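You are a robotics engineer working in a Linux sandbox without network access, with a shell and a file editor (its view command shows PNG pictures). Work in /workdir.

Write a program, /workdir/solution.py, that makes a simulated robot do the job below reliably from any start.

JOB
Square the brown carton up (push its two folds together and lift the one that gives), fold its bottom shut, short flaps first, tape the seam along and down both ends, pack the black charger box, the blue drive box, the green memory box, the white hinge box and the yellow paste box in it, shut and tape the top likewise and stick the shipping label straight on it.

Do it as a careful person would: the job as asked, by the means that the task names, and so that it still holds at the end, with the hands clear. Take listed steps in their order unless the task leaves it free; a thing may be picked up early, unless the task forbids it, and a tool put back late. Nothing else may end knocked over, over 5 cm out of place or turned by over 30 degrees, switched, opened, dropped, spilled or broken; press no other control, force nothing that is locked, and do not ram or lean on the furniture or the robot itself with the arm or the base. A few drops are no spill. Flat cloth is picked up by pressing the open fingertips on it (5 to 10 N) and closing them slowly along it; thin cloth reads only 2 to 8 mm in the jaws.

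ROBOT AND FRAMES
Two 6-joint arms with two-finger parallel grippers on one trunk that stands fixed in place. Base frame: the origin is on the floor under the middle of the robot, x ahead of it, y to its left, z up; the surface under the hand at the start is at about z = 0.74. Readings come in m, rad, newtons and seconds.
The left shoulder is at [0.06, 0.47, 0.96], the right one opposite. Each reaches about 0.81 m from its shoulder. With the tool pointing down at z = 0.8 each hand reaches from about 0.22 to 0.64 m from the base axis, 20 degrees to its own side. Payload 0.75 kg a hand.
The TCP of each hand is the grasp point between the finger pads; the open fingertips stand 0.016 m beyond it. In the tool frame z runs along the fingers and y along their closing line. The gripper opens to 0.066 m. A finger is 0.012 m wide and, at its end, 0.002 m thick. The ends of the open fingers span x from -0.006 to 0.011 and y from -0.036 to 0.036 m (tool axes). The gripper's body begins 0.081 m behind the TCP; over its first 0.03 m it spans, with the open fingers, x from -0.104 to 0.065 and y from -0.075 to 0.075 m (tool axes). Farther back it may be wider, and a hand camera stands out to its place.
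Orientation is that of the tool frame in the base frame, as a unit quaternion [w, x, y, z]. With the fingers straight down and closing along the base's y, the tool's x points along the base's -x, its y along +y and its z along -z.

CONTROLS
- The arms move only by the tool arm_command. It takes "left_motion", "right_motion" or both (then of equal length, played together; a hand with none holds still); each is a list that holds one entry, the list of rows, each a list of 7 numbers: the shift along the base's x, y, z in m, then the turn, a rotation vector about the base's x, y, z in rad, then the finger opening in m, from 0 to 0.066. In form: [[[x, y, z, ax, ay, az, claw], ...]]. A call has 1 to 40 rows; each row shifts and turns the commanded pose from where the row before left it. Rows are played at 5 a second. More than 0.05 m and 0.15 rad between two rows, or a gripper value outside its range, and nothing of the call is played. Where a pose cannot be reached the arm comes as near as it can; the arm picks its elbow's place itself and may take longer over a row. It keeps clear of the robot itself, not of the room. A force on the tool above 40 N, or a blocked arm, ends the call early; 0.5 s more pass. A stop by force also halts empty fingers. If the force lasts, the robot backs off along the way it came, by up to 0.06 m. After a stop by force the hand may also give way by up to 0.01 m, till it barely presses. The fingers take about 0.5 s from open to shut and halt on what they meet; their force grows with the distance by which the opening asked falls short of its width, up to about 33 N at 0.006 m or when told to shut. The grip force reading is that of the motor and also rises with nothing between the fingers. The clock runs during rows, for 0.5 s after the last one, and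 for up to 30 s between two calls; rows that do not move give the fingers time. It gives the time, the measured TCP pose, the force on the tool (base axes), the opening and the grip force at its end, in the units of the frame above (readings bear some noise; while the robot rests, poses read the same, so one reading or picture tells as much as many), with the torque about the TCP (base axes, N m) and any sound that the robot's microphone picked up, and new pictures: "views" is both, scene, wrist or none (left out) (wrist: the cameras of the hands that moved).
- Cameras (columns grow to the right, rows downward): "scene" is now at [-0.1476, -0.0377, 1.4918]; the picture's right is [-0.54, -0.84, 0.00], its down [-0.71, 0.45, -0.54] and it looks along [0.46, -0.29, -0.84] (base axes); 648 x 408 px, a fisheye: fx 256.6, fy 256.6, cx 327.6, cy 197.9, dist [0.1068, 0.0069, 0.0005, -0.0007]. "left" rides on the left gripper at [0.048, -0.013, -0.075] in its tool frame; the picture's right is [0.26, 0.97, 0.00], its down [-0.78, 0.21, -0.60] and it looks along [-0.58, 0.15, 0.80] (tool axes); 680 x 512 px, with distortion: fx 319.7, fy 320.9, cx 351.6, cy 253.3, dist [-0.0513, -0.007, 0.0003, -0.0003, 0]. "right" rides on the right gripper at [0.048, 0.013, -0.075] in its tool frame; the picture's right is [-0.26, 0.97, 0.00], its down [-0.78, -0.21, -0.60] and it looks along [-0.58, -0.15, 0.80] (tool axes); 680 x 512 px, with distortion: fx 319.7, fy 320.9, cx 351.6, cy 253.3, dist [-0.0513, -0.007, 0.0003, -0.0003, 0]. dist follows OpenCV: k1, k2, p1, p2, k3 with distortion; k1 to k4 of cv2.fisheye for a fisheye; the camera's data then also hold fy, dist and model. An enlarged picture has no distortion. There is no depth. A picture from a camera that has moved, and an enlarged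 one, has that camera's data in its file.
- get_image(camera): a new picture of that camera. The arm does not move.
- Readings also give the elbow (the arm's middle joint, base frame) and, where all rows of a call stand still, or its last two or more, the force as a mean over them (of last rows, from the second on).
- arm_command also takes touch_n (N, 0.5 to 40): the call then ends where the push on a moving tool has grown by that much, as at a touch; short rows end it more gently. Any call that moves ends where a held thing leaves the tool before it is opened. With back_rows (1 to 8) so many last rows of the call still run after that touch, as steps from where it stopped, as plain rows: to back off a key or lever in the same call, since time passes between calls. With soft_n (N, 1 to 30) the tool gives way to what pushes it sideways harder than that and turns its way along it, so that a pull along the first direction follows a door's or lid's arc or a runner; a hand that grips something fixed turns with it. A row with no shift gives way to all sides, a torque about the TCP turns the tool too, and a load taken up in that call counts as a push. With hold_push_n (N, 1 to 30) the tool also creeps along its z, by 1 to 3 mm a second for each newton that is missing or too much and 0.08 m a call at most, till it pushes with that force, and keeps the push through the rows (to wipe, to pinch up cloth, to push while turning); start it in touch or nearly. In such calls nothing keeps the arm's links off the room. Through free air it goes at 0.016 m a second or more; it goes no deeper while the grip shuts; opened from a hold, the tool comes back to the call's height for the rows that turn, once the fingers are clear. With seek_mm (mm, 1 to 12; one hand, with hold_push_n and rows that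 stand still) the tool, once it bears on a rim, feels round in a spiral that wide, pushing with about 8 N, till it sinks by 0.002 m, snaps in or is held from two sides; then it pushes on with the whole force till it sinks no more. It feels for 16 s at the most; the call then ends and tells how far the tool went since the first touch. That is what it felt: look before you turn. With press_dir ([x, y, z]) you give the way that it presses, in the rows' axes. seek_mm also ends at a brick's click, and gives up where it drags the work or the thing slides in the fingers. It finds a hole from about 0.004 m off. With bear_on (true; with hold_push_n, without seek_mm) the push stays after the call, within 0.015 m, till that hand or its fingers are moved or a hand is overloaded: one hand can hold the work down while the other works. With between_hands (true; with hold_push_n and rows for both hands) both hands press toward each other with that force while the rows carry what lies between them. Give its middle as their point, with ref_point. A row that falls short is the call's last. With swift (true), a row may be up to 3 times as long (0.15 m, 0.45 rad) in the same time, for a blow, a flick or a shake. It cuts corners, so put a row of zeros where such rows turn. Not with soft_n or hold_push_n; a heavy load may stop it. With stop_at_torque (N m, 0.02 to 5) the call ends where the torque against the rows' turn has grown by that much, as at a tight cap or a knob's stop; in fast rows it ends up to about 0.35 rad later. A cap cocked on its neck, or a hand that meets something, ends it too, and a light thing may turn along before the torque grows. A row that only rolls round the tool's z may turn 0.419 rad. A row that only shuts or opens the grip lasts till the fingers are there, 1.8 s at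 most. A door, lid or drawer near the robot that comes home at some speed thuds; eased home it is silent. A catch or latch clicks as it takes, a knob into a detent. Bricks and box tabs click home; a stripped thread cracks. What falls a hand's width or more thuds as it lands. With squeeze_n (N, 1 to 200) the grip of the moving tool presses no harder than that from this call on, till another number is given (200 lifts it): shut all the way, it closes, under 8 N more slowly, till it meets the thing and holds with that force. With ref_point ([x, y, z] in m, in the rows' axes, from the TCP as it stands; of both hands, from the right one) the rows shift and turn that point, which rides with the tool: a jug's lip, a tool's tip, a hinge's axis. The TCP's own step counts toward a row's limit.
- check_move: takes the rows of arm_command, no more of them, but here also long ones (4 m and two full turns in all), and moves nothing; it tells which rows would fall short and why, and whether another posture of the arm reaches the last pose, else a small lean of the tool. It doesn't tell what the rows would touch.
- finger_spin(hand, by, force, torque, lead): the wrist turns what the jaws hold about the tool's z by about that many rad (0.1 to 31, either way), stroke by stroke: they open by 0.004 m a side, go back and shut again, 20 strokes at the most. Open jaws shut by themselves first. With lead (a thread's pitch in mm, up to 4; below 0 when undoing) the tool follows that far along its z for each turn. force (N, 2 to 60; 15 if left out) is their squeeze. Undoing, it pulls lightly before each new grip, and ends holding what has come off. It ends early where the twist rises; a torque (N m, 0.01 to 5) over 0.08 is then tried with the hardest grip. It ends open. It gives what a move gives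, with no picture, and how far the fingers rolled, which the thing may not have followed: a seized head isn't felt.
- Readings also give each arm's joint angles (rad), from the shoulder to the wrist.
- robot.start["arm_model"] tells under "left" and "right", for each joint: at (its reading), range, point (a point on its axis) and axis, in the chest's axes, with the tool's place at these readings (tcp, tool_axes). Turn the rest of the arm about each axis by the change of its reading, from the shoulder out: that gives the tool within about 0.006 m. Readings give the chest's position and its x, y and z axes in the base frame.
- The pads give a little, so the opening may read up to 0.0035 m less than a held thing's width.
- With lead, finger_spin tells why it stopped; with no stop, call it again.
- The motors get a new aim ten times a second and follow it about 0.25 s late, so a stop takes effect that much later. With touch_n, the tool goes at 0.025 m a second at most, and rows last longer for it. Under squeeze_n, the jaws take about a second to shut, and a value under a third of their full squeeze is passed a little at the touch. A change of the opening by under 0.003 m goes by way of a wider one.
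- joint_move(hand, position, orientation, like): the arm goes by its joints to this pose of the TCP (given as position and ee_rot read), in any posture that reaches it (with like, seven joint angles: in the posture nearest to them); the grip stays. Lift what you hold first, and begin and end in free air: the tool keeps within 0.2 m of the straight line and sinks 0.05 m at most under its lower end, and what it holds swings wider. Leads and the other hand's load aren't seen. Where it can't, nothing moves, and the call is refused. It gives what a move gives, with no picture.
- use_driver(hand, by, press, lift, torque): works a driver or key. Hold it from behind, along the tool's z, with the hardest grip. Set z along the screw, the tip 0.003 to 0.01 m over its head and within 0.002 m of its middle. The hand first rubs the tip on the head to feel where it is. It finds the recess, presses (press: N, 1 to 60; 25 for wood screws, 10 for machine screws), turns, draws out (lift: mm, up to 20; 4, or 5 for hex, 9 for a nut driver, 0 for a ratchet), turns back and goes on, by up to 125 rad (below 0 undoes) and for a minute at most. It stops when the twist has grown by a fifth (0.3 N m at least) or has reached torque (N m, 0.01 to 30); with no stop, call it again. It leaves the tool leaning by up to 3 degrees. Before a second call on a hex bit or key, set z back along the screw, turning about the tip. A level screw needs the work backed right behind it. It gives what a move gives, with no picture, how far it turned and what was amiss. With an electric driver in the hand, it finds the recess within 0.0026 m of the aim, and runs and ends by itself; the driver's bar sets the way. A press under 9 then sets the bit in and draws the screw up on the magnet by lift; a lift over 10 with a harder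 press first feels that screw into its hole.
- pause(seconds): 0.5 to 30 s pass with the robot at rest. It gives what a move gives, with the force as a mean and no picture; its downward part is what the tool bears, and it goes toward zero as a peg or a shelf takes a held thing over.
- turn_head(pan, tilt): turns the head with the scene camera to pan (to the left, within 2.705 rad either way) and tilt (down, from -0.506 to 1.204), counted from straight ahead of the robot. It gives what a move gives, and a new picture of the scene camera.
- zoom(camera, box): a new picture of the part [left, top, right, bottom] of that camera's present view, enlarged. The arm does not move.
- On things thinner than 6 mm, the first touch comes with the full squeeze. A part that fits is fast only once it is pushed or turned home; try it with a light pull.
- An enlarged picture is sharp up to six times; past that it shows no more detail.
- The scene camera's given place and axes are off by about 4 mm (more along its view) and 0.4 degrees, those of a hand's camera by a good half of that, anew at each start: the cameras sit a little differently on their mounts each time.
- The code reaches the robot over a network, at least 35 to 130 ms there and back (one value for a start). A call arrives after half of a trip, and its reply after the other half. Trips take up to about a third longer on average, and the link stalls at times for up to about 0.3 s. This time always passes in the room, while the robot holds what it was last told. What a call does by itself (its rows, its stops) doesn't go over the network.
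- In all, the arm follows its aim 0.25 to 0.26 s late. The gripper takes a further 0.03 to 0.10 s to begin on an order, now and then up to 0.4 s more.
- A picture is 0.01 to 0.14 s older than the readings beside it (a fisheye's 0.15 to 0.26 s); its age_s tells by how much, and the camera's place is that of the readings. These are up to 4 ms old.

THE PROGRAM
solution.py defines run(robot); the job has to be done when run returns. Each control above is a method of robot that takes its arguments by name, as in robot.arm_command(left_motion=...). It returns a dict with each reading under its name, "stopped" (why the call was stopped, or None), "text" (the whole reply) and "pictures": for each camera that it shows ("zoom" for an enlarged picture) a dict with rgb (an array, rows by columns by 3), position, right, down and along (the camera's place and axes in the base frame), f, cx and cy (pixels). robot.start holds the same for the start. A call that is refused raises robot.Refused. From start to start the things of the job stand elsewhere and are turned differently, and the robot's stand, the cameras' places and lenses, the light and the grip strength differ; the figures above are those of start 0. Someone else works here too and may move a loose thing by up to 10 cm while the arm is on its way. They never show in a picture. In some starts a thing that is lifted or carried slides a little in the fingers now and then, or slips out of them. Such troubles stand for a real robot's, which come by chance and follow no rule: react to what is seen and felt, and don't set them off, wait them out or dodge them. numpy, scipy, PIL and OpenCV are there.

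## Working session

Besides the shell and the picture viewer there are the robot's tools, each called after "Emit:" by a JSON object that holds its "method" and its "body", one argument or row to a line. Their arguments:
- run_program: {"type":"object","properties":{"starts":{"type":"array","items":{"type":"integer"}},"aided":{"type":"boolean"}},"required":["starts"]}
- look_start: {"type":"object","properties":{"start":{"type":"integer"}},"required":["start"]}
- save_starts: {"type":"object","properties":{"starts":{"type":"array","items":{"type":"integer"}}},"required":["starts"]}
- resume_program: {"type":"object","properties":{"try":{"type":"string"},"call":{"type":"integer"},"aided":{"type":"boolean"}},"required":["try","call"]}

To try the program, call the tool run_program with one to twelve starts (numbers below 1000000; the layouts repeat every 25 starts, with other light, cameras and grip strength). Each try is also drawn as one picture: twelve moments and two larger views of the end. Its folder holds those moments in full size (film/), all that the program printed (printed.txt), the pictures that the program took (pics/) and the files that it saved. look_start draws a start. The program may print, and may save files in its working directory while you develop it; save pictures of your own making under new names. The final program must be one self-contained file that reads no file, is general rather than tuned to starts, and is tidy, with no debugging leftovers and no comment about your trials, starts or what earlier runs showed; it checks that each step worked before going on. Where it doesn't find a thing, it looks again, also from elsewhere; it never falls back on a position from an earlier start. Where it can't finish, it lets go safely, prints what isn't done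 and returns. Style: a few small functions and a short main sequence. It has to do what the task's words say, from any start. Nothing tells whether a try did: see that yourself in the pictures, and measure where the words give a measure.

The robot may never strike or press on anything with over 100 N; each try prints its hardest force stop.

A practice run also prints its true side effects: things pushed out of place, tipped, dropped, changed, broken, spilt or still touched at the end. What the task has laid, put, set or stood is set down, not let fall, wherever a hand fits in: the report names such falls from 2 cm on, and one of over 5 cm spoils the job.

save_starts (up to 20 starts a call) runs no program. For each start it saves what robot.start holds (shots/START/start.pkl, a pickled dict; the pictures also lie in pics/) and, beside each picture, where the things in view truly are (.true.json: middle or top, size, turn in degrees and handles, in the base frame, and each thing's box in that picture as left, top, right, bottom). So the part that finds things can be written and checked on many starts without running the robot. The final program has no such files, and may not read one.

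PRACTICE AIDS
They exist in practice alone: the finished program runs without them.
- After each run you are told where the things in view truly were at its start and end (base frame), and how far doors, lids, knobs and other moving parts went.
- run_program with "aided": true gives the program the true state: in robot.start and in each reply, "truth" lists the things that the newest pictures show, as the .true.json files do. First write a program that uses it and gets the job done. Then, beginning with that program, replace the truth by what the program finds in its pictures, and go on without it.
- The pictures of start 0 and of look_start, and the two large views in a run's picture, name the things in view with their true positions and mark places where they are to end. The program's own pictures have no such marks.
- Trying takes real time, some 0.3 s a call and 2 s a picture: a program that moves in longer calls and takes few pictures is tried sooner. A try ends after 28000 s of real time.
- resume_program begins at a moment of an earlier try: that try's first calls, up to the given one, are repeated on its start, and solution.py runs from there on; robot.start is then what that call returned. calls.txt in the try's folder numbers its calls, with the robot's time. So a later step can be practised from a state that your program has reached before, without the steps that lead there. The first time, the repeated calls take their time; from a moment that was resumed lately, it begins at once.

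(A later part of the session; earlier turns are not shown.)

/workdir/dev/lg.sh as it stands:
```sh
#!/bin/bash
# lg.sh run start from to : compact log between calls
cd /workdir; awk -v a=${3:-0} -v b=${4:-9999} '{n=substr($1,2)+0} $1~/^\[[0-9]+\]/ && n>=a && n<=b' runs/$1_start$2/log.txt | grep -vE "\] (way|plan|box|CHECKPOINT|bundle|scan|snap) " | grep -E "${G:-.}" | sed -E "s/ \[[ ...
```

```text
truly, at the start (base frame, m): brown carton middle [0.46, -0.025, 0.742], turned -90.0 degrees; black charger box middle [0.313, 0.214, 0.758], turned -87.0 degrees; brown carton inside top [0.415, -0.025, 0.833], turned -90.0 degrees; blue drive box middle [0.425, 0.274, 0.751], turned 50.0 degrees; green memory box middle [0.642, 0.118, 0.749], turned -72.0 degrees; white hinge box middle [0.668, -0.095, 0.754], turned 164.0 degrees; yellow paste box middle [0.648, -0.287, 0.751], turned -82.0 degrees; shipping label middle [0.558, 0.25, 0.815], turned -90.0 degrees; brown carton back bottom flap middle [0.364, -0.205, 0.752], turned to 0.0 degrees (shut 90.0, open 0.0); brown carton front bottom flap middle [0.364, -0.025, 0.742], turned to 0.0 degrees (shut 90.0, open 0.0); brown carton left bottom flap middle [0.368, 0.005, 0.749], turned to 0.0 degrees (shut 90.0, open 0.0); brown carton back wall middle [0.46, -0.205, 0.752], turned to 178.0 degrees (shut 90.0, open 0.0); brown carton left wall middle [0.46, 0.005, 0.749], turned to 2.0 degrees (shut 90.0, open 0.0); brown carton back top flap middle [0.556, -0.205, 0.752], turned to 0.0 degrees (shut 90.0, open 0.0); brown carton front top flap middle [0.556, -0.025, 0.742], turned to 0.0 degrees (shut 90.0, open 0.0); brown carton left top flap middle [0.552, 0.005, 0.749], turned to 0.0 degrees (shut 90.0, open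 0.0)
truly, at the end (base frame, m): brown carton middle [0.487, -0.17, 0.792], turned -60.0 degrees; shipping label middle [0.377, -0.227, 0.845], turned -149.0 degrees; lithium cell middle [0.396, 0.477, 0.755], turned -90.0 degrees; brown carton right top flap middle [0.446, -0.283, 0.839], turned to 89.9 degrees (shut 90.0, open 0.0); lithium cell middle [0.434, 0.477, 0.755], turned -90.0 degrees; red tape gun middle [0.465, -0.469, 0.769], turned 19.0 degrees; brown carton back top flap middle [0.369, -0.241, 0.843], turned to 90.0 degrees (shut 90.0, open 0.0); lithium cell middle [0.396, 0.393, 0.755], turned 90.0 degrees; lithium cell middle [0.472, 0.477, 0.755], turned 90.0 degrees; lithium cell middle [0.434, 0.393, 0.755], turned -90.0 degrees; brown carton right wall middle [0.47, -0.322, 0.792], turned to 89.3 degrees (shut 90.0, open 0.0); lithium cell middle [0.472, 0.393, 0.755], turned -90.0 degrees; lithium cell middle [0.51, 0.477, 0.755], turned 90.0 degrees; cell cradle middle [0.47, 0.435, 0.744], turned -90.0 degrees; brown carton back wall middle [0.33, -0.264, 0.792], turned to 90.7 degrees (shut 90.0, open 0.0); lithium cell middle [0.51, 0.393, 0.755], turned -90.0 degrees
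truly, parts that move: brown carton back bottom flap turns from 90 (shut) to 0 (open) degrees: 0 at the start, -1.4 to 90.3 on the way, 90 at the end; brown carton front bottom flap turns from 90 (shut) to 0 (open) degrees: 0 at the start, -1.4 to 90.3 on the way, 90 at the end; brown carton left bottom flap turns from 90 (shut) to 0 (open) degrees: 0 at the start, 0 to 147.1 on the way, 89.7 at the end; brown carton back wall turns from 90 (shut) to 0 (open) degrees: 178 at the start, 45 to 178 on the way, 90.7 at the end; brown carton left wall turns from 90 (shut) to 0 (open) degrees: 2 at the start, 2 to 135 on the way, 89.3 at the end; brown carton back top flap turns from 90 (shut) to 0 (open) degrees: 0 at the start, 0 to 90.3 on the way, 90 at the end; brown carton front top flap turns from 90 (shut) to 0 (open) degrees: 0 at the start, -1 to 90.3 on the way, 90.2 at the end; brown carton left top flap turns from 90 (shut) to 0 (open) degrees: 0 at the start, 0 to 142.5 on the way, 89.9 at the end
END

start 71: the program ran to its end; ended at 1201 s after 570 calls; force stops 0; side effects: none; picture: runs/073_start71/film.png
truly, at the start (base frame, m): brown carton middle [0.386, -0.104, 0.742], turned -95.0 degrees; black charger box middle [0.328, 0.114, 0.758], turned -166.0 degrees; brown carton inside top [0.341, -0.1, 0.833], turned -95.0 degrees; blue drive box middle [0.444, 0.215, 0.751], turned -66.0 degrees; green memory box middle [0.616, -0.044, 0.749], turned -105.0 degrees; white hinge box middle [0.585, -0.193, 0.754], turned -18.0 degrees; yellow paste box middle [0.617, -0.319, 0.751], turned 35.0 degrees; shipping label middle [0.568, 0.152, 0.815], turned -81.0 degrees; brown carton left bottom flap middle [0.297, -0.066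, 0.749], turned to 0.0 degrees (shut 90.0, open 0.0); brown carton left wall middle [0.389, -0.074, 0.749], turned to 2.0 degrees (shut 90.0, open 0.0); brown carton front bottom flap middle [0.29, -0.095, 0.742], turned to 0.0 degrees (shut 90.0, open 0.0); brown carton left top flap middle [0.481, -0.083, 0.749], turned to 0.0 degrees (shut 90.0, open 0.0); brown carton back bottom flap middle [0.273, -0.274, 0.752], turned to 0.0 degrees (shut 90.0, open 0.0); label feeder middle [0.591, 0.156, 0.777], turned -81.0 degrees; brown carton front top flap middle [0.482, -0.113, 0.742], turned to 0.0 degrees (shut 90.0, open 0.0); brown carton back wall middle [0.369, -0.283, 0.752], turned to 178.0 degrees (shut 90.0, open 0.0)
truly, at the end (base frame, m): brown carton middle [0.486, -0.169, 0.792], turned -60.0 degrees; shipping label middle [0.375, -0.227, 0.845], turned -149.0 degrees; brown carton right top flap middle [0.446, -0.282, 0.839], turned to 90.0 degrees (shut 90.0, open 0.0); lithium cell middle [0.346, 0.427, 0.755], turned -90.0 degrees; lithium cell middle [0.384, 0.427, 0.755], turned -90.0 degrees; brown carton back top flap middle [0.368, -0.241, 0.843], turned to 90.0 degrees (shut 90.0, open 0.0); lithium cell middle [0.422, 0.427, 0.755], turned 90.0 degrees; lithium cell middle [0.46, 0.427, 0.755], turned 90.0 degrees; brown carton right wall middle [0.469, -0.321, 0.792], turned to 89.3 degrees (shut 90.0, open 0.0); red tape gun middle [0.502, -0.505, 0.769], turned 12.0 degrees; lithium cell middle [0.346, 0.343, 0.755], turned 90.0 degrees; lithium cell middle [0.384, 0.343, 0.755], turned -90.0 degrees; grey pack shell middle [0.318, 0.64, 0.746], turned -90.0 degrees; cell cradle middle [0.42, 0.385, 0.744], turned -90.0 degrees; lithium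 cell middle [0.498, 0.427, 0.755], turned -90.0 degrees; brown carton back wall middle [0.329, -0.264, 0.792], turned to 90.7 degrees (shut 90.0, open 0.0)
truly, parts that move: brown carton left bottom flap turns from 90 (shut) to 0 (open) degrees: 0 at the start, 0 to 150.1 on the way, 89.7 at the end; brown carton left wall turns from 90 (shut) to 0 (open) degrees: 2 at the start, 2 to 90.8 on the way, 89.3 at the end; brown carton front bottom flap turns from 90 (shut) to 0 (open) degrees: 0 at the start, 0 to 90.3 on the way, 90 at the end; brown carton left top flap turns from 90 (shut) to 0 (open) degrees: 0 at the start, 0 to 142.5 on the way, 90 at the end; brown carton back bottom flap turns from 90 (shut) to 0 (open) degrees: 0 at the start, 0 to 90.3 on the way, 90 at the end; brown carton front top flap turns from 90 (shut) to 0 (open) degrees: 0 at the start, -1.4 to 90.3 on the way, 90.2 at the end; brown carton back wall turns from 90 (shut) to 0 (open) degrees: 178 at the start, 45 to 178 on the way, 90.7 at the end; brown carton back top flap turns from 90 (shut) to 0 (open) degrees: 0 at the start, 0 to 90.3 on the way, 90 at the end
END

start 58: the program ran to its end; ended at 159 s after 66 calls; force stops 1, the hardest at 40 N; side effects: none; picture: runs/073_start58/film.png
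truly, at the start (base frame, m): black charger box middle [0.232, 0.025, 0.758], turned -116.0 degrees; brown carton inside top [0.302, -0.267, 0.833], turned -79.0 degrees; blue drive box middle [0.333, 0.052, 0.751], turned 82.0 degrees; green memory box middle [0.582, -0.011, 0.749], turned 49.0 degrees; white hinge box middle [0.555, -0.21, 0.754], turned 70.0 degrees; yellow paste box middle [0.582, -0.419, 0.751], turned -159.0 degrees; shipping label middle [0.432, -0.015, 0.815], turned -84.0 degrees; grey pack shell middle [0.268, 0.49, 0.746], turned -90.0 degrees; brown carton back wall middle [0.379, -0.435, 0.752], turned to 178.0 degrees (shut 90.0, open 0.0); brown carton back bottom flap middle [0.284, -0.453, 0.752], turned to 0.0 degrees (shut 90.0, open 0.0); red tape gun middle [0.42, -0.61, 0.769], turned -7.0 degrees; brown carton back top flap middle [0.474, -0.418, 0.752], turned to 0.0 degrees (shut 90.0, open 0.0); leaflet middle [0.674, 0.39, 0.873], turned -90.0 degrees; lithium cell middle [0.41, 0.277, 0.755], turned 90.0 degrees; lithium cell middle [0.372, 0.277, 0.755], turned 90.0 degrees; lithium cell middle [0.448, 0.277, 0.755], turned -90.0 degrees
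truly, at the end (base frame, m): brown carton middle [0.326, -0.297, 0.742], turned -92.0 degrees; black charger box middle [0.232, 0.025, 0.758], turned -116.0 degrees; brown carton inside top [0.281, -0.296, 0.833], turned -92.0 degrees; blue drive box middle [0.333, 0.052, 0.751], turned 82.0 degrees; green memory box middle [0.582, -0.011, 0.749], turned 49.0 degrees; white hinge box middle [0.555, -0.21, 0.754], turned 70.0 degrees; yellow paste box middle [0.582, -0.419, 0.751], turned -159.0 degrees; shipping label middle [0.432, -0.015, 0.815], turned -84.0 degrees; brown carton back wall middle [0.32, -0.462, 0.818], turned to 156.4 degrees (shut 90.0, open 0.0); brown carton back top flap middle [0.417, -0.465, 0.818], turned to 0.0 degrees (shut 90.0, open 0.0); brown carton back bottom flap middle [0.224, -0.459, 0.818], turned to 0.1 degrees (shut 90.0, open 0.0); grey pack shell middle [0.268, 0.49, 0.746], turned -90.0 degrees; red tape gun middle [0.42, -0.61, 0.769], turned -7.0 degrees; brown carton left wall middle [0.327, -0.259, 0.782], turned to 23.6 degrees (shut 90.0, open 0.0); brown carton left top flap middle [0.419, -0.262, 0.782], turned to 0.0 degrees (shut 90.0, open 0.0); lithium cell middle [0.334, 0.277, 0.755], turned -90.0 degrees
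truly, parts that move: brown carton back wall turns from 90 (shut) to 0 (open) degrees: 178 at the start, 92.9 to 178 on the way, 156.4 at the end; brown carton back bottom flap turns from 90 (shut) to 0 (open) degrees: 0 at the start, 0 to 0.1 on the way, 0.1 at the end; brown carton back top flap turns from 90 (shut) to 0 (open) degrees: 0 at the start, 0 to 0 on the way, 0 at the end; brown carton left wall turns from 90 (shut) to 0 (open) degrees: 2 at the start, 2 to 87.1 on the way, 23.6 at the end; brown carton left bottom flap turns from 90 (shut) to 0 (open) degrees: 0 at the start, 0 to 0 on the way, 0 at the end; brown carton left top flap turns from 90 (shut) to 0 (open) degrees: 0 at the start, 0 to 0 on the way, 0 at the end; brown carton front bottom flap turns from 90 (shut) to 0 (open) degrees: 0 at the start, 0 to 0.1 on the way, 0.1 at the end; brown carton front top flap turns from 90 (shut) to 0 (open) degrees: 0 at the start, 0 to 1.6 on the way, 1 at the end
ERR step 0 call 66 the arms have no room to work ['<lambda>', 'square_up', 'choose_squaring', 'make_room']

start 51: the program ran to its end; ended at 1404 s after 625 calls; force stops 0; side effects: none; picture: runs/073_start51/film.png
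truly, at the start (base frame, m): brown carton middle [0.41, -0.275, 0.742], turned -90.0 degrees; black charger box middle [0.295, -0.01, 0.758], turned -87.0 degrees; brown carton inside top [0.365, -0.275, 0.833], turned -90.0 degrees; blue drive box middle [0.393, -0.063, 0.751], turned -180.0 degrees; green memory box middle [0.623, -0.124, 0.749], turned 20.0 degrees; white hinge box middle [0.637, -0.216, 0.754], turned -154.0 degrees; yellow paste box middle [0.665, -0.328, 0.751], turned 94.0 degrees; shipping label middle [0.508, 0.0, 0.815], turned -90.0 degrees; lithium cell middle [0.346, 0.143, 0.755], turned 90.0 degrees; lithium cell middle [0.384, 0.143, 0.755], turned -90.0 degrees; label feeder middle [0.531, 0.0, 0.777], turned -90.0 degrees; lithium cell middle [0.422, 0.143, 0.755], turned -90.0 degrees; lithium cell middle [0.46, 0.143, 0.755], turned -90.0 degrees; cell cradle middle [0.42, 0.185, 0.744], turned -90.0 degrees; lithium cell middle [0.346, 0.227, 0.755], turned -90.0 degrees; lithium cell middle [0.384, 0.227, 0.755], turned -90.0 degrees
truly, at the end (base frame, m): brown carton middle [0.489, -0.166, 0.792], turned -59.0 degrees; shipping label middle [0.376, -0.228, 0.845], turned -149.0 degrees; brown carton right top flap middle [0.45, -0.28, 0.839], turned to 89.9 degrees (shut 90.0, open 0.0); grey pack shell middle [0.318, 0.44, 0.746], turned -90.0 degrees; brown carton back top flap middle [0.372, -0.239, 0.843], turned to 90.1 degrees (shut 90.0, open 0.0); brown carton right wall middle [0.474, -0.319, 0.792], turned to 89.3 degrees (shut 90.0, open 0.0); brown carton back wall middle [0.333, -0.263, 0.792], turned to 90.7 degrees (shut 90.0, open 0.0); red tape gun middle [0.401, -0.721, 0.769], turned -1.0 degrees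; brown carton front top flap middle [0.45, -0.19, 0.843], turned to 90.2 degrees (shut 90.0, open 0.0); brown carton left top flap middle [0.372, -0.149, 0.839], turned to 89.9 degrees (shut 90.0, open 0.0)
truly, parts that move: brown carton back wall turns from 90 (shut) to 0 (open) degrees: 178 at the start, 45 to 178 on the way, 90.7 at the end; brown carton back bottom flap turns from 90 (shut) to 0 (open) degrees: 0 at the start, 0 to 90.3 on the way, 90 at the end; brown carton left bottom flap turns from 90 (shut) to 0 (open) degrees: 0 at the start, 0 to 148.9 on the way, 89.7 at the end; brown carton left wall turns from 90 (shut) to 0 (open) degrees: 2 at the start, 2 to 135 on the way, 89.3 at the end; brown carton front bottom flap turns from 90 (shut) to 0 (open) degrees: 0 at the start, 0 to 90.3 on the way, 90 at the end; brown carton left top flap turns from 90 (shut) to 0 (open) degrees: 0 at the start, 0 to 142.5 on the way, 89.9 at the end; brown carton front top flap turns from 90 (shut) to 0 (open) degrees: 0 at the start, -1 to 90.3 on the way, 90.2 at the end; brown carton back top flap turns from 90 (shut) to 0 (open) degrees: 0 at the start, -0.1 to 90.3 on the way, 90.1 at the end
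END

start 59: the program ran to its end; ended at 584 s after 228 calls; force stops 0; side effects: none; picture: runs/073_start59/film.png
truly, at the start (base frame, m): brown carton middle [0.46, -0.175, 0.742], turned -90.0 degrees; black charger box middle [0.345, 0.09, 0.758], turned -87.0 degrees; brown carton inside top [0.415, -0.175, 0.833], turned -90.0 degrees; blue drive box middle [0.449, 0.065, 0.751], turned 59.0 degrees; green memory box middle [0.662, -0.12, 0.749], turned -103.0 degrees; white hinge box middle [0.693, -0.239, 0.754], turned -9.0 degrees; yellow paste box middle [0.678, -0.386, 0.751], turned -164.0 degrees; shipping label middle [0.558, 0.1, 0.815], turned -90.0 degrees; brown carton back bottom flap middle [0.364, -0.355, 0.752], turned to 0.0 degrees (shut 90.0, open 0.0); brown carton back wall middle [0.46, -0.355, 0.752], turned to 178.0 degrees (shut 90.0, open 0.0); brown carton front bottom flap middle [0.364, -0.175, 0.742], turned to 0.0 degrees (shut 90.0, open 0.0); brown carton left bottom flap middle [0.368, -0.145, 0.749], turned to 0.0 degrees (shut 90.0, open 0.0); lithium cell middle [0.396, 0.243, 0.755], turned 90.0 degrees; lithium cell middle [0.434, 0.243, 0.755], turned -90.0 degrees; brown carton back top flap middle [0.556, -0.355, 0.752], turned to 0.0 degrees (shut 90.0, open 0.0); brown carton left wall middle [0.46, -0.145, 0.749], turned to 2.0 degrees (shut 90.0, open 0.0)
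truly, at the end (base frame, m): brown carton middle [0.405, -0.289, 0.881], turned -33.0 degrees; black charger box middle [0.345, 0.09, 0.758], turned -87.0 degrees; brown carton inside top [0.455, -0.212, 0.926], turned -33.0 degrees; blue drive box middle [0.449, 0.065, 0.751], turned 59.0 degrees; green memory box middle [0.662, -0.12, 0.749], turned -103.0 degrees; yellow paste box middle [0.678, -0.386, 0.751], turned -164.0 degrees; shipping label middle [0.558, 0.1, 0.815], turned -90.0 degrees; brown carton front bottom flap middle [0.43, -0.251, 0.932], turned to 90.1 degrees (shut 90.0, open 0.0); brown carton right bottom flap middle [0.523, -0.254, 0.926], turned to 92.9 degrees (shut 90.0, open 0.0); grey pack shell middle [0.368, 0.54, 0.746], turned -90.0 degrees; brown carton left bottom flap middle [0.393, -0.174, 0.928], turned to 90.6 degrees (shut 90.0, open 0.0); brown carton right wall middle [0.56, -0.28, 0.881], turned to 87.9 degrees (shut 90.0, open 0.0); red tape gun middle [0.46, -0.622, 0.769], turned -1.0 degrees; brown carton front top flap middle [0.406, -0.289, 0.785], turned to 0.8 degrees (shut 90.0, open 0.0); brown carton back bottom flap middle [0.485, -0.177, 0.932], turned to 90.3 degrees (shut 90.0, open 0.0); lithium cell middle [0.396, 0.327, 0.755], turned -90.0 degrees
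truly, parts that move: brown carton back bottom flap turns from 90 (shut) to 0 (open) degrees: 0 at the start, 0 to 90.3 on the way, 90.3 at the end; brown carton back wall turns from 90 (shut) to 0 (open) degrees: 178 at the start, 45 to 178 on the way, 92.1 at the end; brown carton front bottom flap turns from 90 (shut) to 0 (open) degrees: 0 at the start, 0 to 90.3 on the way, 90.1 at the end; brown carton left bottom flap turns from 90 (shut) to 0 (open) degrees: 0 at the start, 0 to 147.7 on the way, 90.6 at the end; brown carton back top flap turns from 90 (shut) to 0 (open) degrees: 0 at the start, -0.4 to 0.4 on the way, -0 at the end; brown carton left wall turns from 90 (shut) to 0 (open) degrees: 2 at the start, 2 to 135 on the way, 87.9 at the end; brown carton left top flap turns from 90 (shut) to 0 (open) degrees: 0 at the start, 0 to 0 on the way, -0 at the end; brown carton front top flap turns from 90 (shut) to 0 (open) degrees: 0 at the start, -1.2 to 0.8 on the way, 0.8 at the end
ERR step 5 call 228 the arms have no room to work ['<lambda>', 'lay_down', 'move_carton', 'make_room']

start 56: the program ran to its end; ended at 1280 s after 590 calls; force stops 0; side effects: none; picture: runs/073_start56/film.png
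truly, at the start (base frame, m): brown carton middle [0.443, -0.055, 0.742], turned -94.0 degrees; black charger box middle [0.33, 0.221, 0.758], turned 158.0 degrees; brown carton inside top [0.399, -0.052, 0.833], turned -94.0 degrees; blue drive box middle [0.436, 0.255, 0.751], turned -96.0 degrees; green memory box middle [0.723, 0.247, 0.749], turned 143.0 degrees; white hinge box middle [0.666, -0.078, 0.754], turned 17.0 degrees; yellow paste box middle [0.637, -0.257, 0.751], turned 105.0 degrees; shipping label middle [0.545, 0.227, 0.815], turned -82.0 degrees; brown carton back bottom flap middle [0.336, -0.228, 0.752], turned to 0.0 degrees (shut 90.0, open 0.0); brown carton front bottom flap middle [0.347, -0.049, 0.742], turned to 0.0 degrees (shut 90.0, open 0.0); brown carton left bottom flap middle [0.353, -0.019, 0.749], turned to 0.0 degrees (shut 90.0, open 0.0); brown carton back wall middle [0.432, -0.234, 0.752], turned to 178.0 degrees (shut 90.0, open 0.0); brown carton left wall middle [0.445, -0.025, 0.749], turned to 2.0 degrees (shut 90.0, open 0.0); label feeder middle [0.568, 0.231, 0.777], turned -82.0 degrees; brown carton back top flap middle [0.528, -0.24, 0.752], turned to 0.0 degrees (shut 90.0, open 0.0); brown carton front top flap middle [0.54, -0.061, 0.742], turned to 0.0 degrees (shut 90.0, open 0.0)
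truly, at the end (base frame, m): brown carton middle [0.486, -0.138, 0.792], turned -59.0 degrees; shipping label middle [0.376, -0.199, 0.845], turned -149.0 degrees; lithium cell middle [0.396, 0.477, 0.755], turned -90.0 degrees; lithium cell middle [0.434, 0.477, 0.755], turned -90.0 degrees; lithium cell middle [0.396, 0.393, 0.755], turned 90.0 degrees; red tape gun middle [0.47, -0.451, 0.769], turned 19.0 degrees; brown carton right top flap middle [0.447, -0.251, 0.839], turned to 90.0 degrees (shut 90.0, open 0.0); lithium cell middle [0.472, 0.477, 0.755], turned 90.0 degrees; lithium cell middle [0.434, 0.393, 0.755], turned -90.0 degrees; brown carton back top flap middle [0.369, -0.21, 0.843], turned to 90.1 degrees (shut 90.0, open 0.0); lithium cell middle [0.472, 0.393, 0.755], turned -90.0 degrees; lithium cell middle [0.51, 0.477, 0.755], turned 90.0 degrees; cell cradle middle [0.47, 0.435, 0.744], turned -90.0 degrees; brown carton right wall middle [0.47, -0.29, 0.792], turned to 89.3 degrees (shut 90.0, open 0.0); lithium cell middle [0.51, 0.393, 0.755], turned -90.0 degrees; lithium cell middle [0.548, 0.477, 0.755], turned -90.0 degrees
truly, parts that move: brown carton back bottom flap turns from 90 (shut) to 0 (open) degrees: 0 at the start, 0 to 90.4 on the way, 90 at the end; brown carton front bottom flap turns from 90 (shut) to 0 (open) degrees: 0 at the start, 0 to 90.3 on the way, 90 at the end; brown carton left bottom flap turns from 90 (shut) to 0 (open) degrees: 0 at the start, 0 to 147.8 on the way, 89.7 at the end; brown carton back wall turns from 90 (shut) to 0 (open) degrees: 178 at the start, 45 to 178 on the way, 90.7 at the end; brown carton left wall turns from 90 (shut) to 0 (open) degrees: 2 at the start, 2 to 135 on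 the way, 89.3 at the end; brown carton back top flap turns from 90 (shut) to 0 (open) degrees: 0 at the start, -0.3 to 90.3 on the way, 90.1 at the end; brown carton front top flap turns from 90 (shut) to 0 (open) degrees: 0 at the start, -0.7 to 90.3 on the way, 90.2 at the end; brown carton left top flap turns from 90 (shut) to 0 (open) degrees: 0 at the start, 0 to 142.5 on the way, 90 at the end
END

start 64: the program ran to its end; ended at 189 s after 62 calls; force stops 0; side effects: none; picture: runs/073_start64/film.png
truly, at the start (base frame, m): brown carton middle [0.34, -0.037, 0.742], turned -83.0 degrees; black charger box middle [0.239, 0.226, 0.758], turned -118.0 degrees; brown carton inside top [0.295, -0.043, 0.833], turned -83.0 degrees; blue drive box middle [0.342, 0.178, 0.751], turned 110.0 degrees; green memory box middle [0.642, 0.194, 0.749], turned -142.0 degrees; white hinge box middle [0.581, 0.049, 0.754], turned -47.0 degrees; yellow paste box middle [0.583, -0.236, 0.751], turned 111.0 degrees; shipping label middle [0.447, 0.189, 0.815], turned -99.0 degrees; brown carton back wall middle [0.363, -0.215, 0.752], turned to 178.0 degrees (shut 90.0, open 0.0); brown carton back top flap middle [0.458, -0.203, 0.752], turned to 0.0 degrees (shut 90.0, open 0.0); brown carton back bottom flap middle [0.267, -0.228, 0.752], turned to 0.0 degrees (shut 90.0, open 0.0); brown carton front top flap middle [0.435, -0.024, 0.742], turned to 0.0 degrees (shut 90.0, open 0.0); brown carton left wall middle [0.336, -0.007, 0.749], turned to 2.0 degrees (shut 90.0, open 0.0); brown carton left top flap middle [0.427, 0.005, 0.749], turned to 0.0 degrees (shut 90.0, open 0.0); brown carton front bottom flap middle [0.244, -0.049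, 0.742], turned to 0.0 degrees (shut 90.0, open 0.0); label feeder middle [0.469, 0.186, 0.777], turned -99.0 degrees
truly, at the end (base frame, m): brown carton middle [0.353, -0.122, 0.742], turned -76.0 degrees; black charger box middle [0.239, 0.226, 0.758], turned -118.0 degrees; brown carton inside top [0.31, -0.132, 0.833], turned -76.0 degrees; blue drive box middle [0.343, 0.177, 0.751], turned 112.0 degrees; green memory box middle [0.642, 0.194, 0.749], turned -142.0 degrees; white hinge box middle [0.581, 0.049, 0.754], turned -47.0 degrees; yellow paste box middle [0.583, -0.236, 0.751], turned 111.0 degrees; shipping label middle [0.447, 0.189, 0.815], turned -99.0 degrees; lithium cell middle [0.334, 0.477, 0.755], turned -90.0 degrees; lithium cell middle [0.372, 0.477, 0.755], turned 90.0 degrees; lithium cell middle [0.296, 0.477, 0.755], turned -90.0 degrees; lithium cell middle [0.41, 0.477, 0.755], turned 90.0 degrees; lithium cell middle [0.448, 0.477, 0.755], turned -90.0 degrees; lithium cell middle [0.334, 0.393, 0.755], turned -90.0 degrees; lithium cell middle [0.372, 0.393, 0.755], turned -90.0 degrees; red tape gun middle [0.46, -0.453, 0.769], turned -8.0 degrees
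truly, parts that move: brown carton back wall turns from 90 (shut) to 0 (open) degrees: 178 at the start, 178 to 178 on the way, 178 at the end; brown carton back top flap turns from 90 (shut) to 0 (open) degrees: 0 at the start, 0 to 0 on the way, 0 at the end; brown carton back bottom flap turns from 90 (shut) to 0 (open) degrees: 0 at the start, 0 to 0 on the way, 0 at the end; brown carton front top flap turns from 90 (shut) to 0 (open) degrees: 0 at the start, 0 to 0 on the way, 0 at the end; brown carton left wall turns from 90 (shut) to 0 (open) degrees: 2 at the start, 2 to 2 on the way, 2 at the end; brown carton left top flap turns from 90 (shut) to 0 (open) degrees: 0 at the start, 0 to 0 on the way, 0 at the end; brown carton front bottom flap turns from 90 (shut) to 0 (open) degrees: 0 at the start, 0 to 0 on the way, 0 at the end; brown carton left bottom flap turns from 90 (shut) to 0 (open) degrees: 0 at the start, 0 to 0 on the way, 0 at the end
ERR step 0 call 62 the arms have no room to work ['<lambda>', 'square_up', 'choose_squaring', 'make_room']

start 63: the program ran to its end; ended at 1256 s after 582 calls; force stops 0; side effects: none; picture: runs/073_start63/film.png
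truly, at the start (base frame, m): brown carton middle [0.367, -0.1, 0.742], turned -86.0 degrees; black charger box middle [0.324, 0.1, 0.758], turned -174.0 degrees; brown carton inside top [0.323, -0.103, 0.833], turned -86.0 degrees; blue drive box middle [0.353, 0.225, 0.751], turned 161.0 degrees; green memory box middle [0.582, -0.012, 0.749], turned -44.0 degrees; white hinge box middle [0.589, -0.164, 0.754], turned -108.0 degrees; yellow paste box middle [0.598, -0.297, 0.751], turned -15.0 degrees; shipping label middle [0.485, 0.196, 0.815], turned -100.0 degrees; label feeder middle [0.508, 0.192, 0.777], turned -100.0 degrees; brown carton left wall middle [0.365, -0.07, 0.749], turned to 2.0 degrees (shut 90.0, open 0.0); brown carton back wall middle [0.379, -0.279, 0.752], turned to 178.0 degrees (shut 90.0, open 0.0); brown carton left bottom flap middle [0.273, -0.076, 0.749], turned to 0.0 degrees (shut 90.0, open 0.0); brown carton back bottom flap middle [0.283, -0.286, 0.752], turned to 0.0 degrees (shut 90.0, open 0.0); brown carton left top flap middle [0.457, -0.064, 0.749], turned to 0.0 degrees (shut 90.0, open 0.0); lithium cell middle [0.345, 0.343, 0.755], turned 90.0 degrees; lithium cell middle [0.383, 0.343, 0.755], turned -90.0 degrees
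truly, at the end (base frame, m): brown carton middle [0.49, -0.171, 0.792], turned -59.0 degrees; shipping label middle [0.382, -0.234, 0.845], turned -148.0 degrees; brown carton right top flap middle [0.452, -0.285, 0.839], turned to 90.0 degrees (shut 90.0, open 0.0); lithium cell middle [0.345, 0.427, 0.755], turned -90.0 degrees; red tape gun middle [0.444, -0.499, 0.769], turned 11.0 degrees; lithium cell middle [0.383, 0.427, 0.755], turned -90.0 degrees; brown carton back top flap middle [0.374, -0.244, 0.843], turned to 90.0 degrees (shut 90.0, open 0.0); lithium cell middle [0.421, 0.427, 0.755], turned 90.0 degrees; lithium cell middle [0.459, 0.427, 0.755], turned 90.0 degrees; brown carton right wall middle [0.476, -0.323, 0.792], turned to 89.3 degrees (shut 90.0, open 0.0); lithium cell middle [0.345, 0.343, 0.755], turned 90.0 degrees; brown carton back wall middle [0.335, -0.268, 0.792], turned to 90.7 degrees (shut 90.0, open 0.0); lithium cell middle [0.383, 0.343, 0.755], turned -90.0 degrees; cell cradle middle [0.42, 0.385, 0.744], turned -90.0 degrees; grey pack shell middle [0.318, 0.64, 0.746], turned -90.0 degrees; lithium cell middle [0.497, 0.427, 0.755], turned -90.0 degrees
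truly, parts that move: brown carton left wall turns from 90 (shut) to 0 (open) degrees: 2 at the start, 2 to 135 on the way, 89.3 at the end; brown carton back wall turns from 90 (shut) to 0 (open) degrees: 178 at the start, 45 to 178 on the way, 90.7 at the end; brown carton left bottom flap turns from 90 (shut) to 0 (open) degrees: 0 at the start, 0 to 149.8 on the way, 89.7 at the end; brown carton back bottom flap turns from 90 (shut) to 0 (open) degrees: 0 at the start, -1.4 to 90.4 on the way, 90 at the end; brown carton left top flap turns from 90 (shut) to 0 (open) degrees: 0 at the start, 0 to 142.5 on the way, 90 at the end; brown carton front bottom flap turns from 90 (shut) to 0 (open) degrees: 0 at the start, -1.5 to 90.3 on the way, 90 at the end; brown carton front top flap turns from 90 (shut) to 0 (open) degrees: 0 at the start, -3.2 to 90.3 on the way, 90.2 at the end; brown carton back top flap turns from 90 (shut) to 0 (open) degrees: 0 at the start, -0.9 to 90.3 on the way, 90 at the end
END

start 66: the program ran to its end; ended at 1253 s after 582 calls; force stops 0; side effects: none; picture: runs/073_start66/film.png
truly, at the start (base frame, m): black charger box middle [0.322, 0.075, 0.758], turned -122.0 degrees; brown carton inside top [0.317, -0.239, 0.833], turned -99.0 degrees; blue drive box middle [0.387, -0.027, 0.751], turned 177.0 degrees; green memory box middle [0.559, -0.071, 0.749], turned -81.0 degrees; white hinge box middle [0.601, -0.21, 0.754], turned -5.0 degrees; yellow paste box middle [0.592, -0.327, 0.751], turned 106.0 degrees; shipping label middle [0.532, 0.056, 0.815], turned -90.0 degrees; brown carton back top flap middle [0.426, -0.439, 0.752], turned to 0.0 degrees (shut 90.0, open 0.0); grey pack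 shell middle [0.268, 0.49, 0.746], turned -90.0 degrees; brown carton back wall middle [0.331, -0.424, 0.752], turned to 178.0 degrees (shut 90.0, open 0.0); brown carton front top flap middle [0.456, -0.262, 0.742], turned to 0.0 degrees (shut 90.0, open 0.0); brown carton left top flap middle [0.457, -0.231, 0.749], turned to 0.0 degrees (shut 90.0, open 0.0); brown carton left wall middle [0.366, -0.216, 0.749], turned to 2.0 degrees (shut 90.0, open 0.0); brown carton back bottom flap middle [0.236, -0.408, 0.752], turned to 0.0 degrees (shut 90.0, open 0.0); brown carton front bottom flap middle [0.266, -0.23, 0.742], turned to 0.0 degrees (shut 90.0, open 0.0); brown carton left bottom flap middle [0.275, -0.201, 0.749], turned to 0.0 degrees (shut 90.0, open 0.0)
truly, at the end (base frame, m): brown carton middle [0.485, -0.171, 0.792], turned -59.0 degrees; shipping label middle [0.376, -0.231, 0.845], turned -148.0 degrees; brown carton right top flap middle [0.445, -0.285, 0.839], turned to 90.0 degrees (shut 90.0, open 0.0); red tape gun middle [0.376, -0.63, 0.769], turned 16.0 degrees; brown carton back top flap middle [0.368, -0.243, 0.843], turned to 89.9 degrees (shut 90.0, open 0.0); grey pack shell middle [0.268, 0.49, 0.746], turned -90.0 degrees; brown carton right wall middle [0.469, -0.324, 0.792], turned to 89.3 degrees (shut 90.0, open 0.0); brown carton back wall middle [0.328, -0.267, 0.792], turned to 90.7 degrees (shut 90.0, open 0.0); brown carton front top flap middle [0.446, -0.195, 0.843], turned to 90.2 degrees (shut 90.0, open 0.0); lithium cell middle [0.334, 0.277, 0.755], turned -90.0 degrees; lithium cell middle [0.372, 0.277, 0.755], turned 90.0 degrees; lithium cell middle [0.296, 0.277, 0.755], turned -90.0 degrees; lithium cell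 middle [0.41, 0.277, 0.755], turned 90.0 degrees; lithium cell middle [0.448, 0.277, 0.755], turned -90.0 degrees; brown carton left top flap middle [0.368, -0.153, 0.839], turned to 90.0 degrees (shut 90.0, open 0.0)
truly, parts that move: brown carton back top flap turns from 90 (shut) to 0 (open) degrees: 0 at the start, 0 to 90.3 on the way, 89.9 at the end; brown carton back wall turns from 90 (shut) to 0 (open) degrees: 178 at the start, 45 to 178 on the way, 90.7 at the end; brown carton front top flap turns from 90 (shut) to 0 (open) degrees: 0 at the start, -2.2 to 90.3 on the way, 90.2 at the end; brown carton left top flap turns from 90 (shut) to 0 (open) degrees: 0 at the start, 0 to 142.4 on the way, 90 at the end; brown carton left wall turns from 90 (shut) to 0 (open) degrees: 2 at the start, 2 to 135 on the way, 89.3 at the end; brown carton back bottom flap turns from 90 (shut) to 0 (open) degrees: 0 at the start, -0.2 to 90.3 on the way, 90 at the end; brown carton front bottom flap turns from 90 (shut) to 0 (open) degrees: 0 at the start, 0 to 90.3 on the way, 90 at the end; brown carton left bottom flap turns from 90 (shut) to 0 (open) degrees: 0 at the start, 0 to 149.1 on the way, 89.7 at the end
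END
```

```bash
cd /workdir; for s in 72 73 61 69 71 58 51 59 56 64 63 66; do echo == $s; G="TROUBLE|orange|no rip|tipped|opening" W=150 dev/lg.sh 073 $s; done; cat tmp/v1.py
```

```text
== 72
[52] opening
[179] no rip at (np.float64(-.057), .016300000000000002, np.float64(-.5899999999999999))
[210] orange
[371] TROUBLE the white hinge box is no longer where it was
[380] TROUBLE the white hinge box is no longer where it was
[389] TROUBLE the white hinge box is no longer where it was
[398] TROUBLE the white hinge box is no longer where it was
== 73
[52] opening
[195] orange
[513] orange
== 61
[51] opening
[185] no rip at (np.float64(-.057), .016300000000000002, np.float64(-.5899999999999999))
[217] orange
[521] no rip at (np.float64(-.057), .016300000000000002, np.float64(-.5899999999999999))
[552] orange
== 69
[51] opening
[133] TROUBLE a move was cut short (stopped in row 8 (right hand): the held thing left the tool; the commanded pose is now the measured one)
[198] no rip at (np.float64(-.057), .016300000000000002, np.float64(-.5899999999999999))
[229] orange
[572] orange
== 71
[52] opening
[183] no rip at (np.float64(-.057), .016300000000000002, np.float64(-.5899999999999999))
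[214] orange
[517] orange
[525] TROUBLE the label feeder is no longer where it was
== 58
[51] opening
[63] TROUBLE the carton does not stand square
[64] TROUBLE the arms have no room to work
[65] TROUBLE the arms have no room to work
[66] TROUBLE the arms have no room to work
== 51
[75] opening
[216] orange
[361] TROUBLE the black charger box is not between the fingers
[372] TROUBLE the black charger box is not between the fingers
[382] TROUBLE the black charger box is not between the fingers
[579] orange
== 59
[52] opening
[186] no rip at (np.float64(-.057), .016300000000000002, np.float64(-.5899999999999999))
[223] orange [24. 23. 24. 25. 24. 25. 25. 24. 26. 27. 29. 29. nan nan 36. 37.]
[225] TROUBLE the arms have no room to work
[226] TROUBLE the arms have no room to work
[227] TROUBLE the arms have no room to work
[228] TROUBLE the arms have no room to work
== 56
[51] opening
[182] no rip at (np.float64(-.057), .016300000000000002, np.float64(-.5899999999999999))
[213] orange
[548] orange
== 64
[51] opening
[59] TROUBLE the carton does not stand square
[60] TROUBLE the arms have no room to work
[61] TROUBLE the arms have no room to work
[62] TROUBLE the arms have no room to work
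== 63
[63] opening
[214] orange [31. 27. 26. 26. 26. 25. 26. 26. 26. 26. 27. 28. nan nan 50. 51.]
[509] no rip at (np.float64(-.057), .016300000000000002, np.float64(-.5899999999999999))
[541] orange
== 66
[51] opening
[202] orange
[351] TROUBLE the yellow paste box is not between the fingers
[526] orange
[536] TROUBLE the label feeder is no longer where it was
import sys; sys.path.insert(0,'/workdir/dev')
from data import *
def unrolled(c,views):
    """the seam's surroundings unrolled: right wall, top, left wall"""
    out=[]
    for v in views:
        s,x=np.meshgrid(np.arange(-.205,.205,.0008),np.arange(-.05,.05,.0008))
        over=np.maximum(np.abs(s)-BODY[1],0); P=place(c.lid,np.stack([x,np.clip(s,-BODY[1],BODY[1]),CARD-over],-1))
        N=np.where((over>0)[...,None],np.sign(s)[...,None]*c.lid[:3,1],Z); f=(unit(v.eye-P)*N).sum(-1)*v.shows(P)
        out.append((f,v.sample(P)))
    k=np.argmax([f for f,_ in out],0); return np.take_along_axis(np.array([im for _,im in out]),k[None,...,None],0)[0]
if __name__=='__main__':
    ims=[]
    for pat in sys.argv[1:]:
      for f in sorted(glob.glob('/workdir/runs/'+pat+'/[0-9][0-9][0-9]_tape.pkl')):
        d=thaw(f); im=unrolled(d['carton'],[unpack_view(v) for v in d['views']]).copy(); cv2.putText(im,f.split('_start')[1][:-9],(3,14),0,.5,(255,255,0),1); ims.append(im)
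    save('a',tile(ims,2) if 0 else np.vstack([np.hstack(r) for r in zip(ims[::2],(ims+[0*ims[0]])[1::2])]),1)
```

```bash
cd /workdir; grep -hE "\] (orange|opening)" runs/073_start*/log.txt | tr -s ' ' | cut -c1-120; cd tmp; python3 v1.py '073*'
```

```text
[75] opening [-0.455 -1.068 -0.3 ]
[216] orange [25. 23. 22. 22. 24. 24. 25. 25. 26. 27. 28. 31. 32. 36. 48. 47.]
[579] orange [25. 24. 25. 26. 28. 30. 31. 31. 31. 31. 30. 31. 24. 34. 53. 54.]
[51] opening [ 0.741 -2.399 2.021]
[213] orange [35. 34. 33. 32. 32. 31. 31. 30. 30. 29. 30. 31. 40. 43. 51. 52.]
[548] orange [32. 32. 30. 29. 28. 27. 28. 27. 28. 29. 32. 34. 38. 34. 52. 53.]
[51] opening [ 1.64 -5.064 4.157]
[52] opening [-0.151 0.016 1.053]
[223] orange [24. 23. 24. 25. 24. 25. 25. 24. 26. 27. 29. 29. nan nan 36. 37.]
[51] opening [-0.777 -2.252 1.776]
[217] orange [33. 32. 29. 28. 29. 27. 27. 28. 28. 28. 29. 29. 34. 37. 52. 55.]
[552] orange [33. 32. 30. 29. 29. 28. 29. 28. 30. 33. 35. 37. 33. 33. 56. 54.]
[63] opening [ 0.496 -3.368 1.15 ]
[214] orange [31. 27. 26. 26. 26. 25. 26. 26. 26. 26. 27. 28. nan nan 50. 51.]
[541] orange [33. 32. 29. 30. 29. 28. 27. 28. 29. 31. 33. 35. 38. 35. 53. 51.]
[51] opening [-11.234 21.008 -2.592]
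[51] opening [ 2.789 -3.595 1.674]
[202] orange [25. 24. 23. 23. 24. 23. 23. 23. 25. 28. 28. 28. 37. 40. 49. 49.]
[526] orange [26. 25. 24. 26. 29. 30. 31. 31. 32. 32. 32. 33. 39. 36. 54. 53.]
[51] opening [-1.551 -2.65 0.282]
[229] orange [36. 34. 33. 33. 31. 31. 31. 31. 29. 29. 30. 30. 40. 43. 50. 51.]
[572] orange [35. 33. 32. 32. 30. 30. 31. 30. 29. 30. 31. 34. 39. 39. 51. 52.]
[52] opening [-1.698 -1.845 -0.256]
[214] orange [33. 30. 29. 28. 28. 28. 27. 27. 28. 28. 28. 28. 39. 39. 50. 50.]
[517] orange [33. 31. 29. 29. 28. 28. 27. 26. 27. 30. 32. 35. 33. 33. 53. 53.]
[52] opening [-0.989 -2.384 0.957]
[210] orange [34. 33. 31. 32. 31. 31. 30. 29. 30. 30. 31. 32. 41. 42. 48. 49.]
[52] opening [ 0.717 -5.075 0.719]
[195] orange [30. 27. 26. 26. 26. 26. 26. 25. 25. 26. 28. 29. 39. 39. 48. 50.]
[513] orange [30. 28. 26. 27. 26. 26. 28. 30. 32. 33. 34. 34. 36. 36. 52. 53.]
```

View /workdir/tmp/a.png

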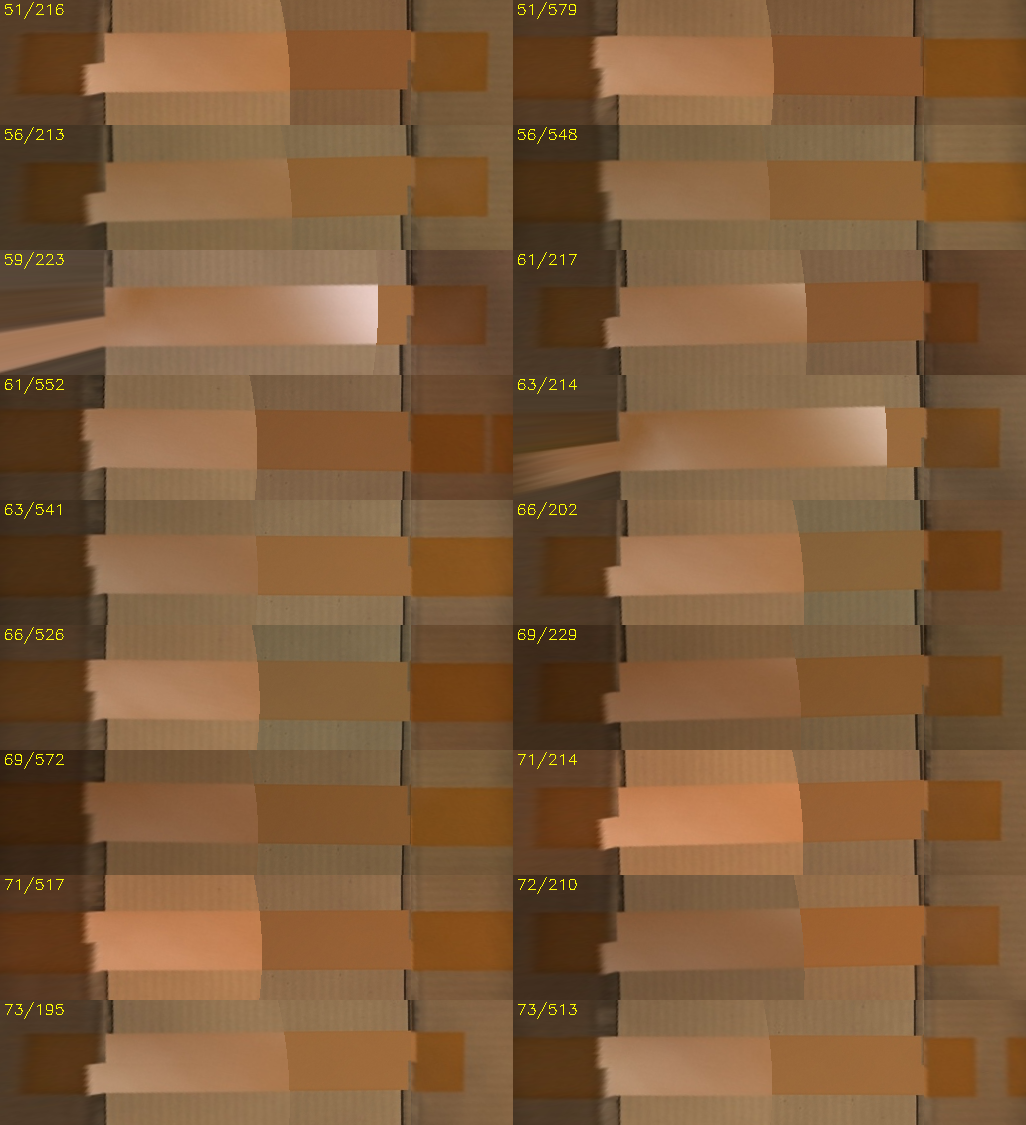

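```bash
cd /workdir; for s in 58 64; do echo == $s; W=210 dev/lg.sh 073 $s 42 63; grep -E "\] plan " runs/073_start$s/log.txt | awk '$1=="[47]"||$1=="[46]"||$1=="[43]"' | grep squar | tail -2 | cut -c1-200; done
```

```text
== 58
[42] STEP 0 square the carton up
[43] SEE carton h .11 .49 moved -1 -0 0 .1 err 3 2 0 .3 lean 88 {bw: 178.0, bbf: .0, btf: .0}
[43] room .0919
[44] t71 L p[.317 -.111 .843] e[-1 1 0] F[-1 5 2] w.2 
[45] t74 R p[.387 -.555 .861] e[-2 -1 2] F[1 0 2] w30.1 
[46] SEE carton h .09 .47 moved 0 0 0 .0 err 3 2 0 .4 lean 88 {lw: 2.0, bw: 178.0, lbf: .0, ltf: .0, bbf: .0, btf: .0}
[47] t76 L p[.321 -.12 .762] e[1 1 0] F[-1 5 2] w.2 R p[.389 -.555 .77 ] e[-1 -1 1] F[1 -1 2] w30.1 
[48] t78 L p[.32 -.12 .753] e[1 1 1] F[-1 5 4] w.2 R p[.388 -.555 .761] e[-1 -1 2] F[-4 0 9] w29.9 
[49] t80 L p[.321 -.121 .753] e[1 0 4] F[-1 5 6] w.2 R p[.388 -.556 .761] e[-1 -2 4] F[-6 0 14] w29.5 
[50] t83 L p[.325 -.129 .755] e[3 2 2] F[-2 21 10] w.2 R p[.389 -.553 .771] e[1 -6 2] F[3 -20 -1] w32.6 
[51] t87 L p[.325 -.129 .755] e[3 2 2] F[-3 20 8] w.2 R p[.385 -.52 .87 ] e[3 -5 4] F[4 -15 6] w31.3 
[51] opening
[52] t93 L p[.329 -.151 .753] e[0 20 -2] F[1 -6 2] w.2 R p[.371 -.425 .943] e[2 18 6] F[2 -2 2] w30.3 stopped in row 26 (left hand): the force on the tool passed its limit at 40 N (the readings are from after t
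[53] t94 L p[.329 -.151 .753] e[0 0 0] F[0 0 -2] w.2 R p[.371 -.425 .943] e[2 18 6] F[3 -3 3] w30.3 
[54] t94 L p[.329 -.151 .753] e[0 0 0] F[0 0 0] w.2 R p[.371 -.425 .943] e[0 0 0] F[0 -1 0] w30.3 
[55] t95 L p[.329 -.151 .753] e[0 0 0] F[0 0 -1] w.2 R p[.371 -.425 .943] e[0 0 0] F[-1 0 0] w30.3 
[56] t96 L p[.329 -.151 .753] e[0 0 0] F[1 0 -1] w.2 R p[.371 -.425 .943] e[0 0 0] F[-1 0 0] w30.3 
[57] t98 L p[.331 -.152 .758] e[2 -1 4] F[1 0 1] w11.6 {squeeze_n: 200}
[58] t100 L p[.32 -.132 .802] e[3 2 -4] F[2 -5 -4] w11.7 
[59] t101 R p[.372 -.426 .944] e[1 -1 1] F[0 -2 0] w42.3 {squeeze_n: 200}
[60] t103 R p[.367 -.438 1.001] e[-1 -2 0] F[1 0 -3] w42.2 
[61] t109 L p[.346 .498 1.117] e[1 0 0] F[3 0 3] w66.1 
[62] t111 R p[.344 -.503 1.117] e[-1 -1 -1] F[1 -1 -3] w65.9 
[63] SEE carton h .05 .30 moved 0 0 0 .0 err 38 2 0 .4 lean 88 {bw: 156.4, btf: .0, bbf: .1, lw: 23.6, ltf: .0}
[63] TROUBLE the carton does not stand square
[43] plan plan_squaring.<locals>.left_run left 0.2257 {'tilt': 42, 'along': 0, 'roll': 1, 'swing': 24}
[43] plan plan_squaring.<locals>.right_run right 0.1358 {'tilt': 22, 'along': -0.018, 'roll': 1, 'swing': -24}
== 64
[42] STEP 0 square the carton up
[43] SEE carton h .09 .44 moved -1 1 0 .1 err ? lean 88 {}
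[43] room .3028
[44] t66 L p[.322 .111 .843] e[-1 0 -1] F[0 0 1] w.0 
[45] t70 R p[.381 -.331 .859] e[0 0 -1] F[1 -1 3] w29.9 
[46] SEE carton h .09 .44 moved -0 -0 0 .0 err ? lean 88 {rw: 2.0, lw: 2.0, bw: 178.0, rbf: -.0, ltf: .0, lbf: .0}
[47] t73 L p[.325 .103 .764] e[1 1 0] F[-1 3 2] w.0 R p[.38 -.33 .769] e[-2 1 0] F[0 0 2] w29.9 
[48] t75 L p[.323 .1 .755] e[-1 -1 1] F[-3 3 6] w.0 R p[.382 -.329 .768] e[1 2 8] F[-9 -5 26] w29.6 
[49] t77 L p[.323 .099 .754] e[-1 -2 3] F[-6 6 11] w.0 
[50] t80 L p[.313 .077 .757] e[-13 -15 3] F[-2 3 2] w.0 R p[.366 -.298 .778] e[-15 26 1] F[-3 1 0] w30.2 
[51] t83 L p[.313 .076 .757] e[-12 -15 3] F[0 0 0] w.0 R p[.363 -.272 .871] e[-14 19 -3] F[0 -1 -3] w30.2 
[51] opening
[52] t91 L p[.329 .006 .757] e[-6 -6 2] F[-1 1 0] w.0 R p[.364 -.252 .939] e[-8 6 -5] F[3 0 0] w30.2 
[53] t94 L p[.316 .171 .976] e[0 0 1] F[2 -3 0] w.0 
[54] t97 R p[.35 -.111 .878] e[-3 -4 -8] F[-2 -4 1] w30.2 
[55] t113 L p[.315 .172 .975] e[-1 2 0] F[1 -1 0] w.0 R p[.351 -.109 .879] e[-2 -2 -7] F[-1 -1 0] w30.2 {seconds: 16}
[56] t117 R p[.374 -.271 .969] e[0 1 -1] F[-1 0 -2] w30.2 
[57] t120 L p[.347 .498 1.115] e[1 2 -2] F[0 0 -3] w65.8 
[58] t123 R p[.346 -.502 1.116] e[0 1 0] F[1 0 -2] w66.0 
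[59] SEE carton h .12 .50 moved 0 0 0 .0 err ? lean 88 {}
[59] TROUBLE the carton does not stand square
[60] SEE carton h .12 .50 moved 0 -0 0 .0 err ? lean 88 {}
[60] room 0
[60] TROUBLE the arms have no room to work
[61] SEE carton h .12 .50 moved -0 -0 0 .0 err ? lean 88 {}
[61] room 0
[61] TROUBLE the arms have no room to work
[62] SEE carton h .12 .50 moved 0 -0 0 .0 err ? lean 88 {}
[62] room 0
[62] TROUBLE the arms have no room to work
[62] Traceback (most recent call last):
[43] plan plan_squaring.<locals>.left_run left 0.3028 {'tilt': 30, 'along': 0, 'roll': 1, 'swing': 0}
[43] plan plan_squaring.<locals>.right_run right 0.796 {'tilt': 22, 'along': 0, 'roll': 1, 'swing': -24}
```

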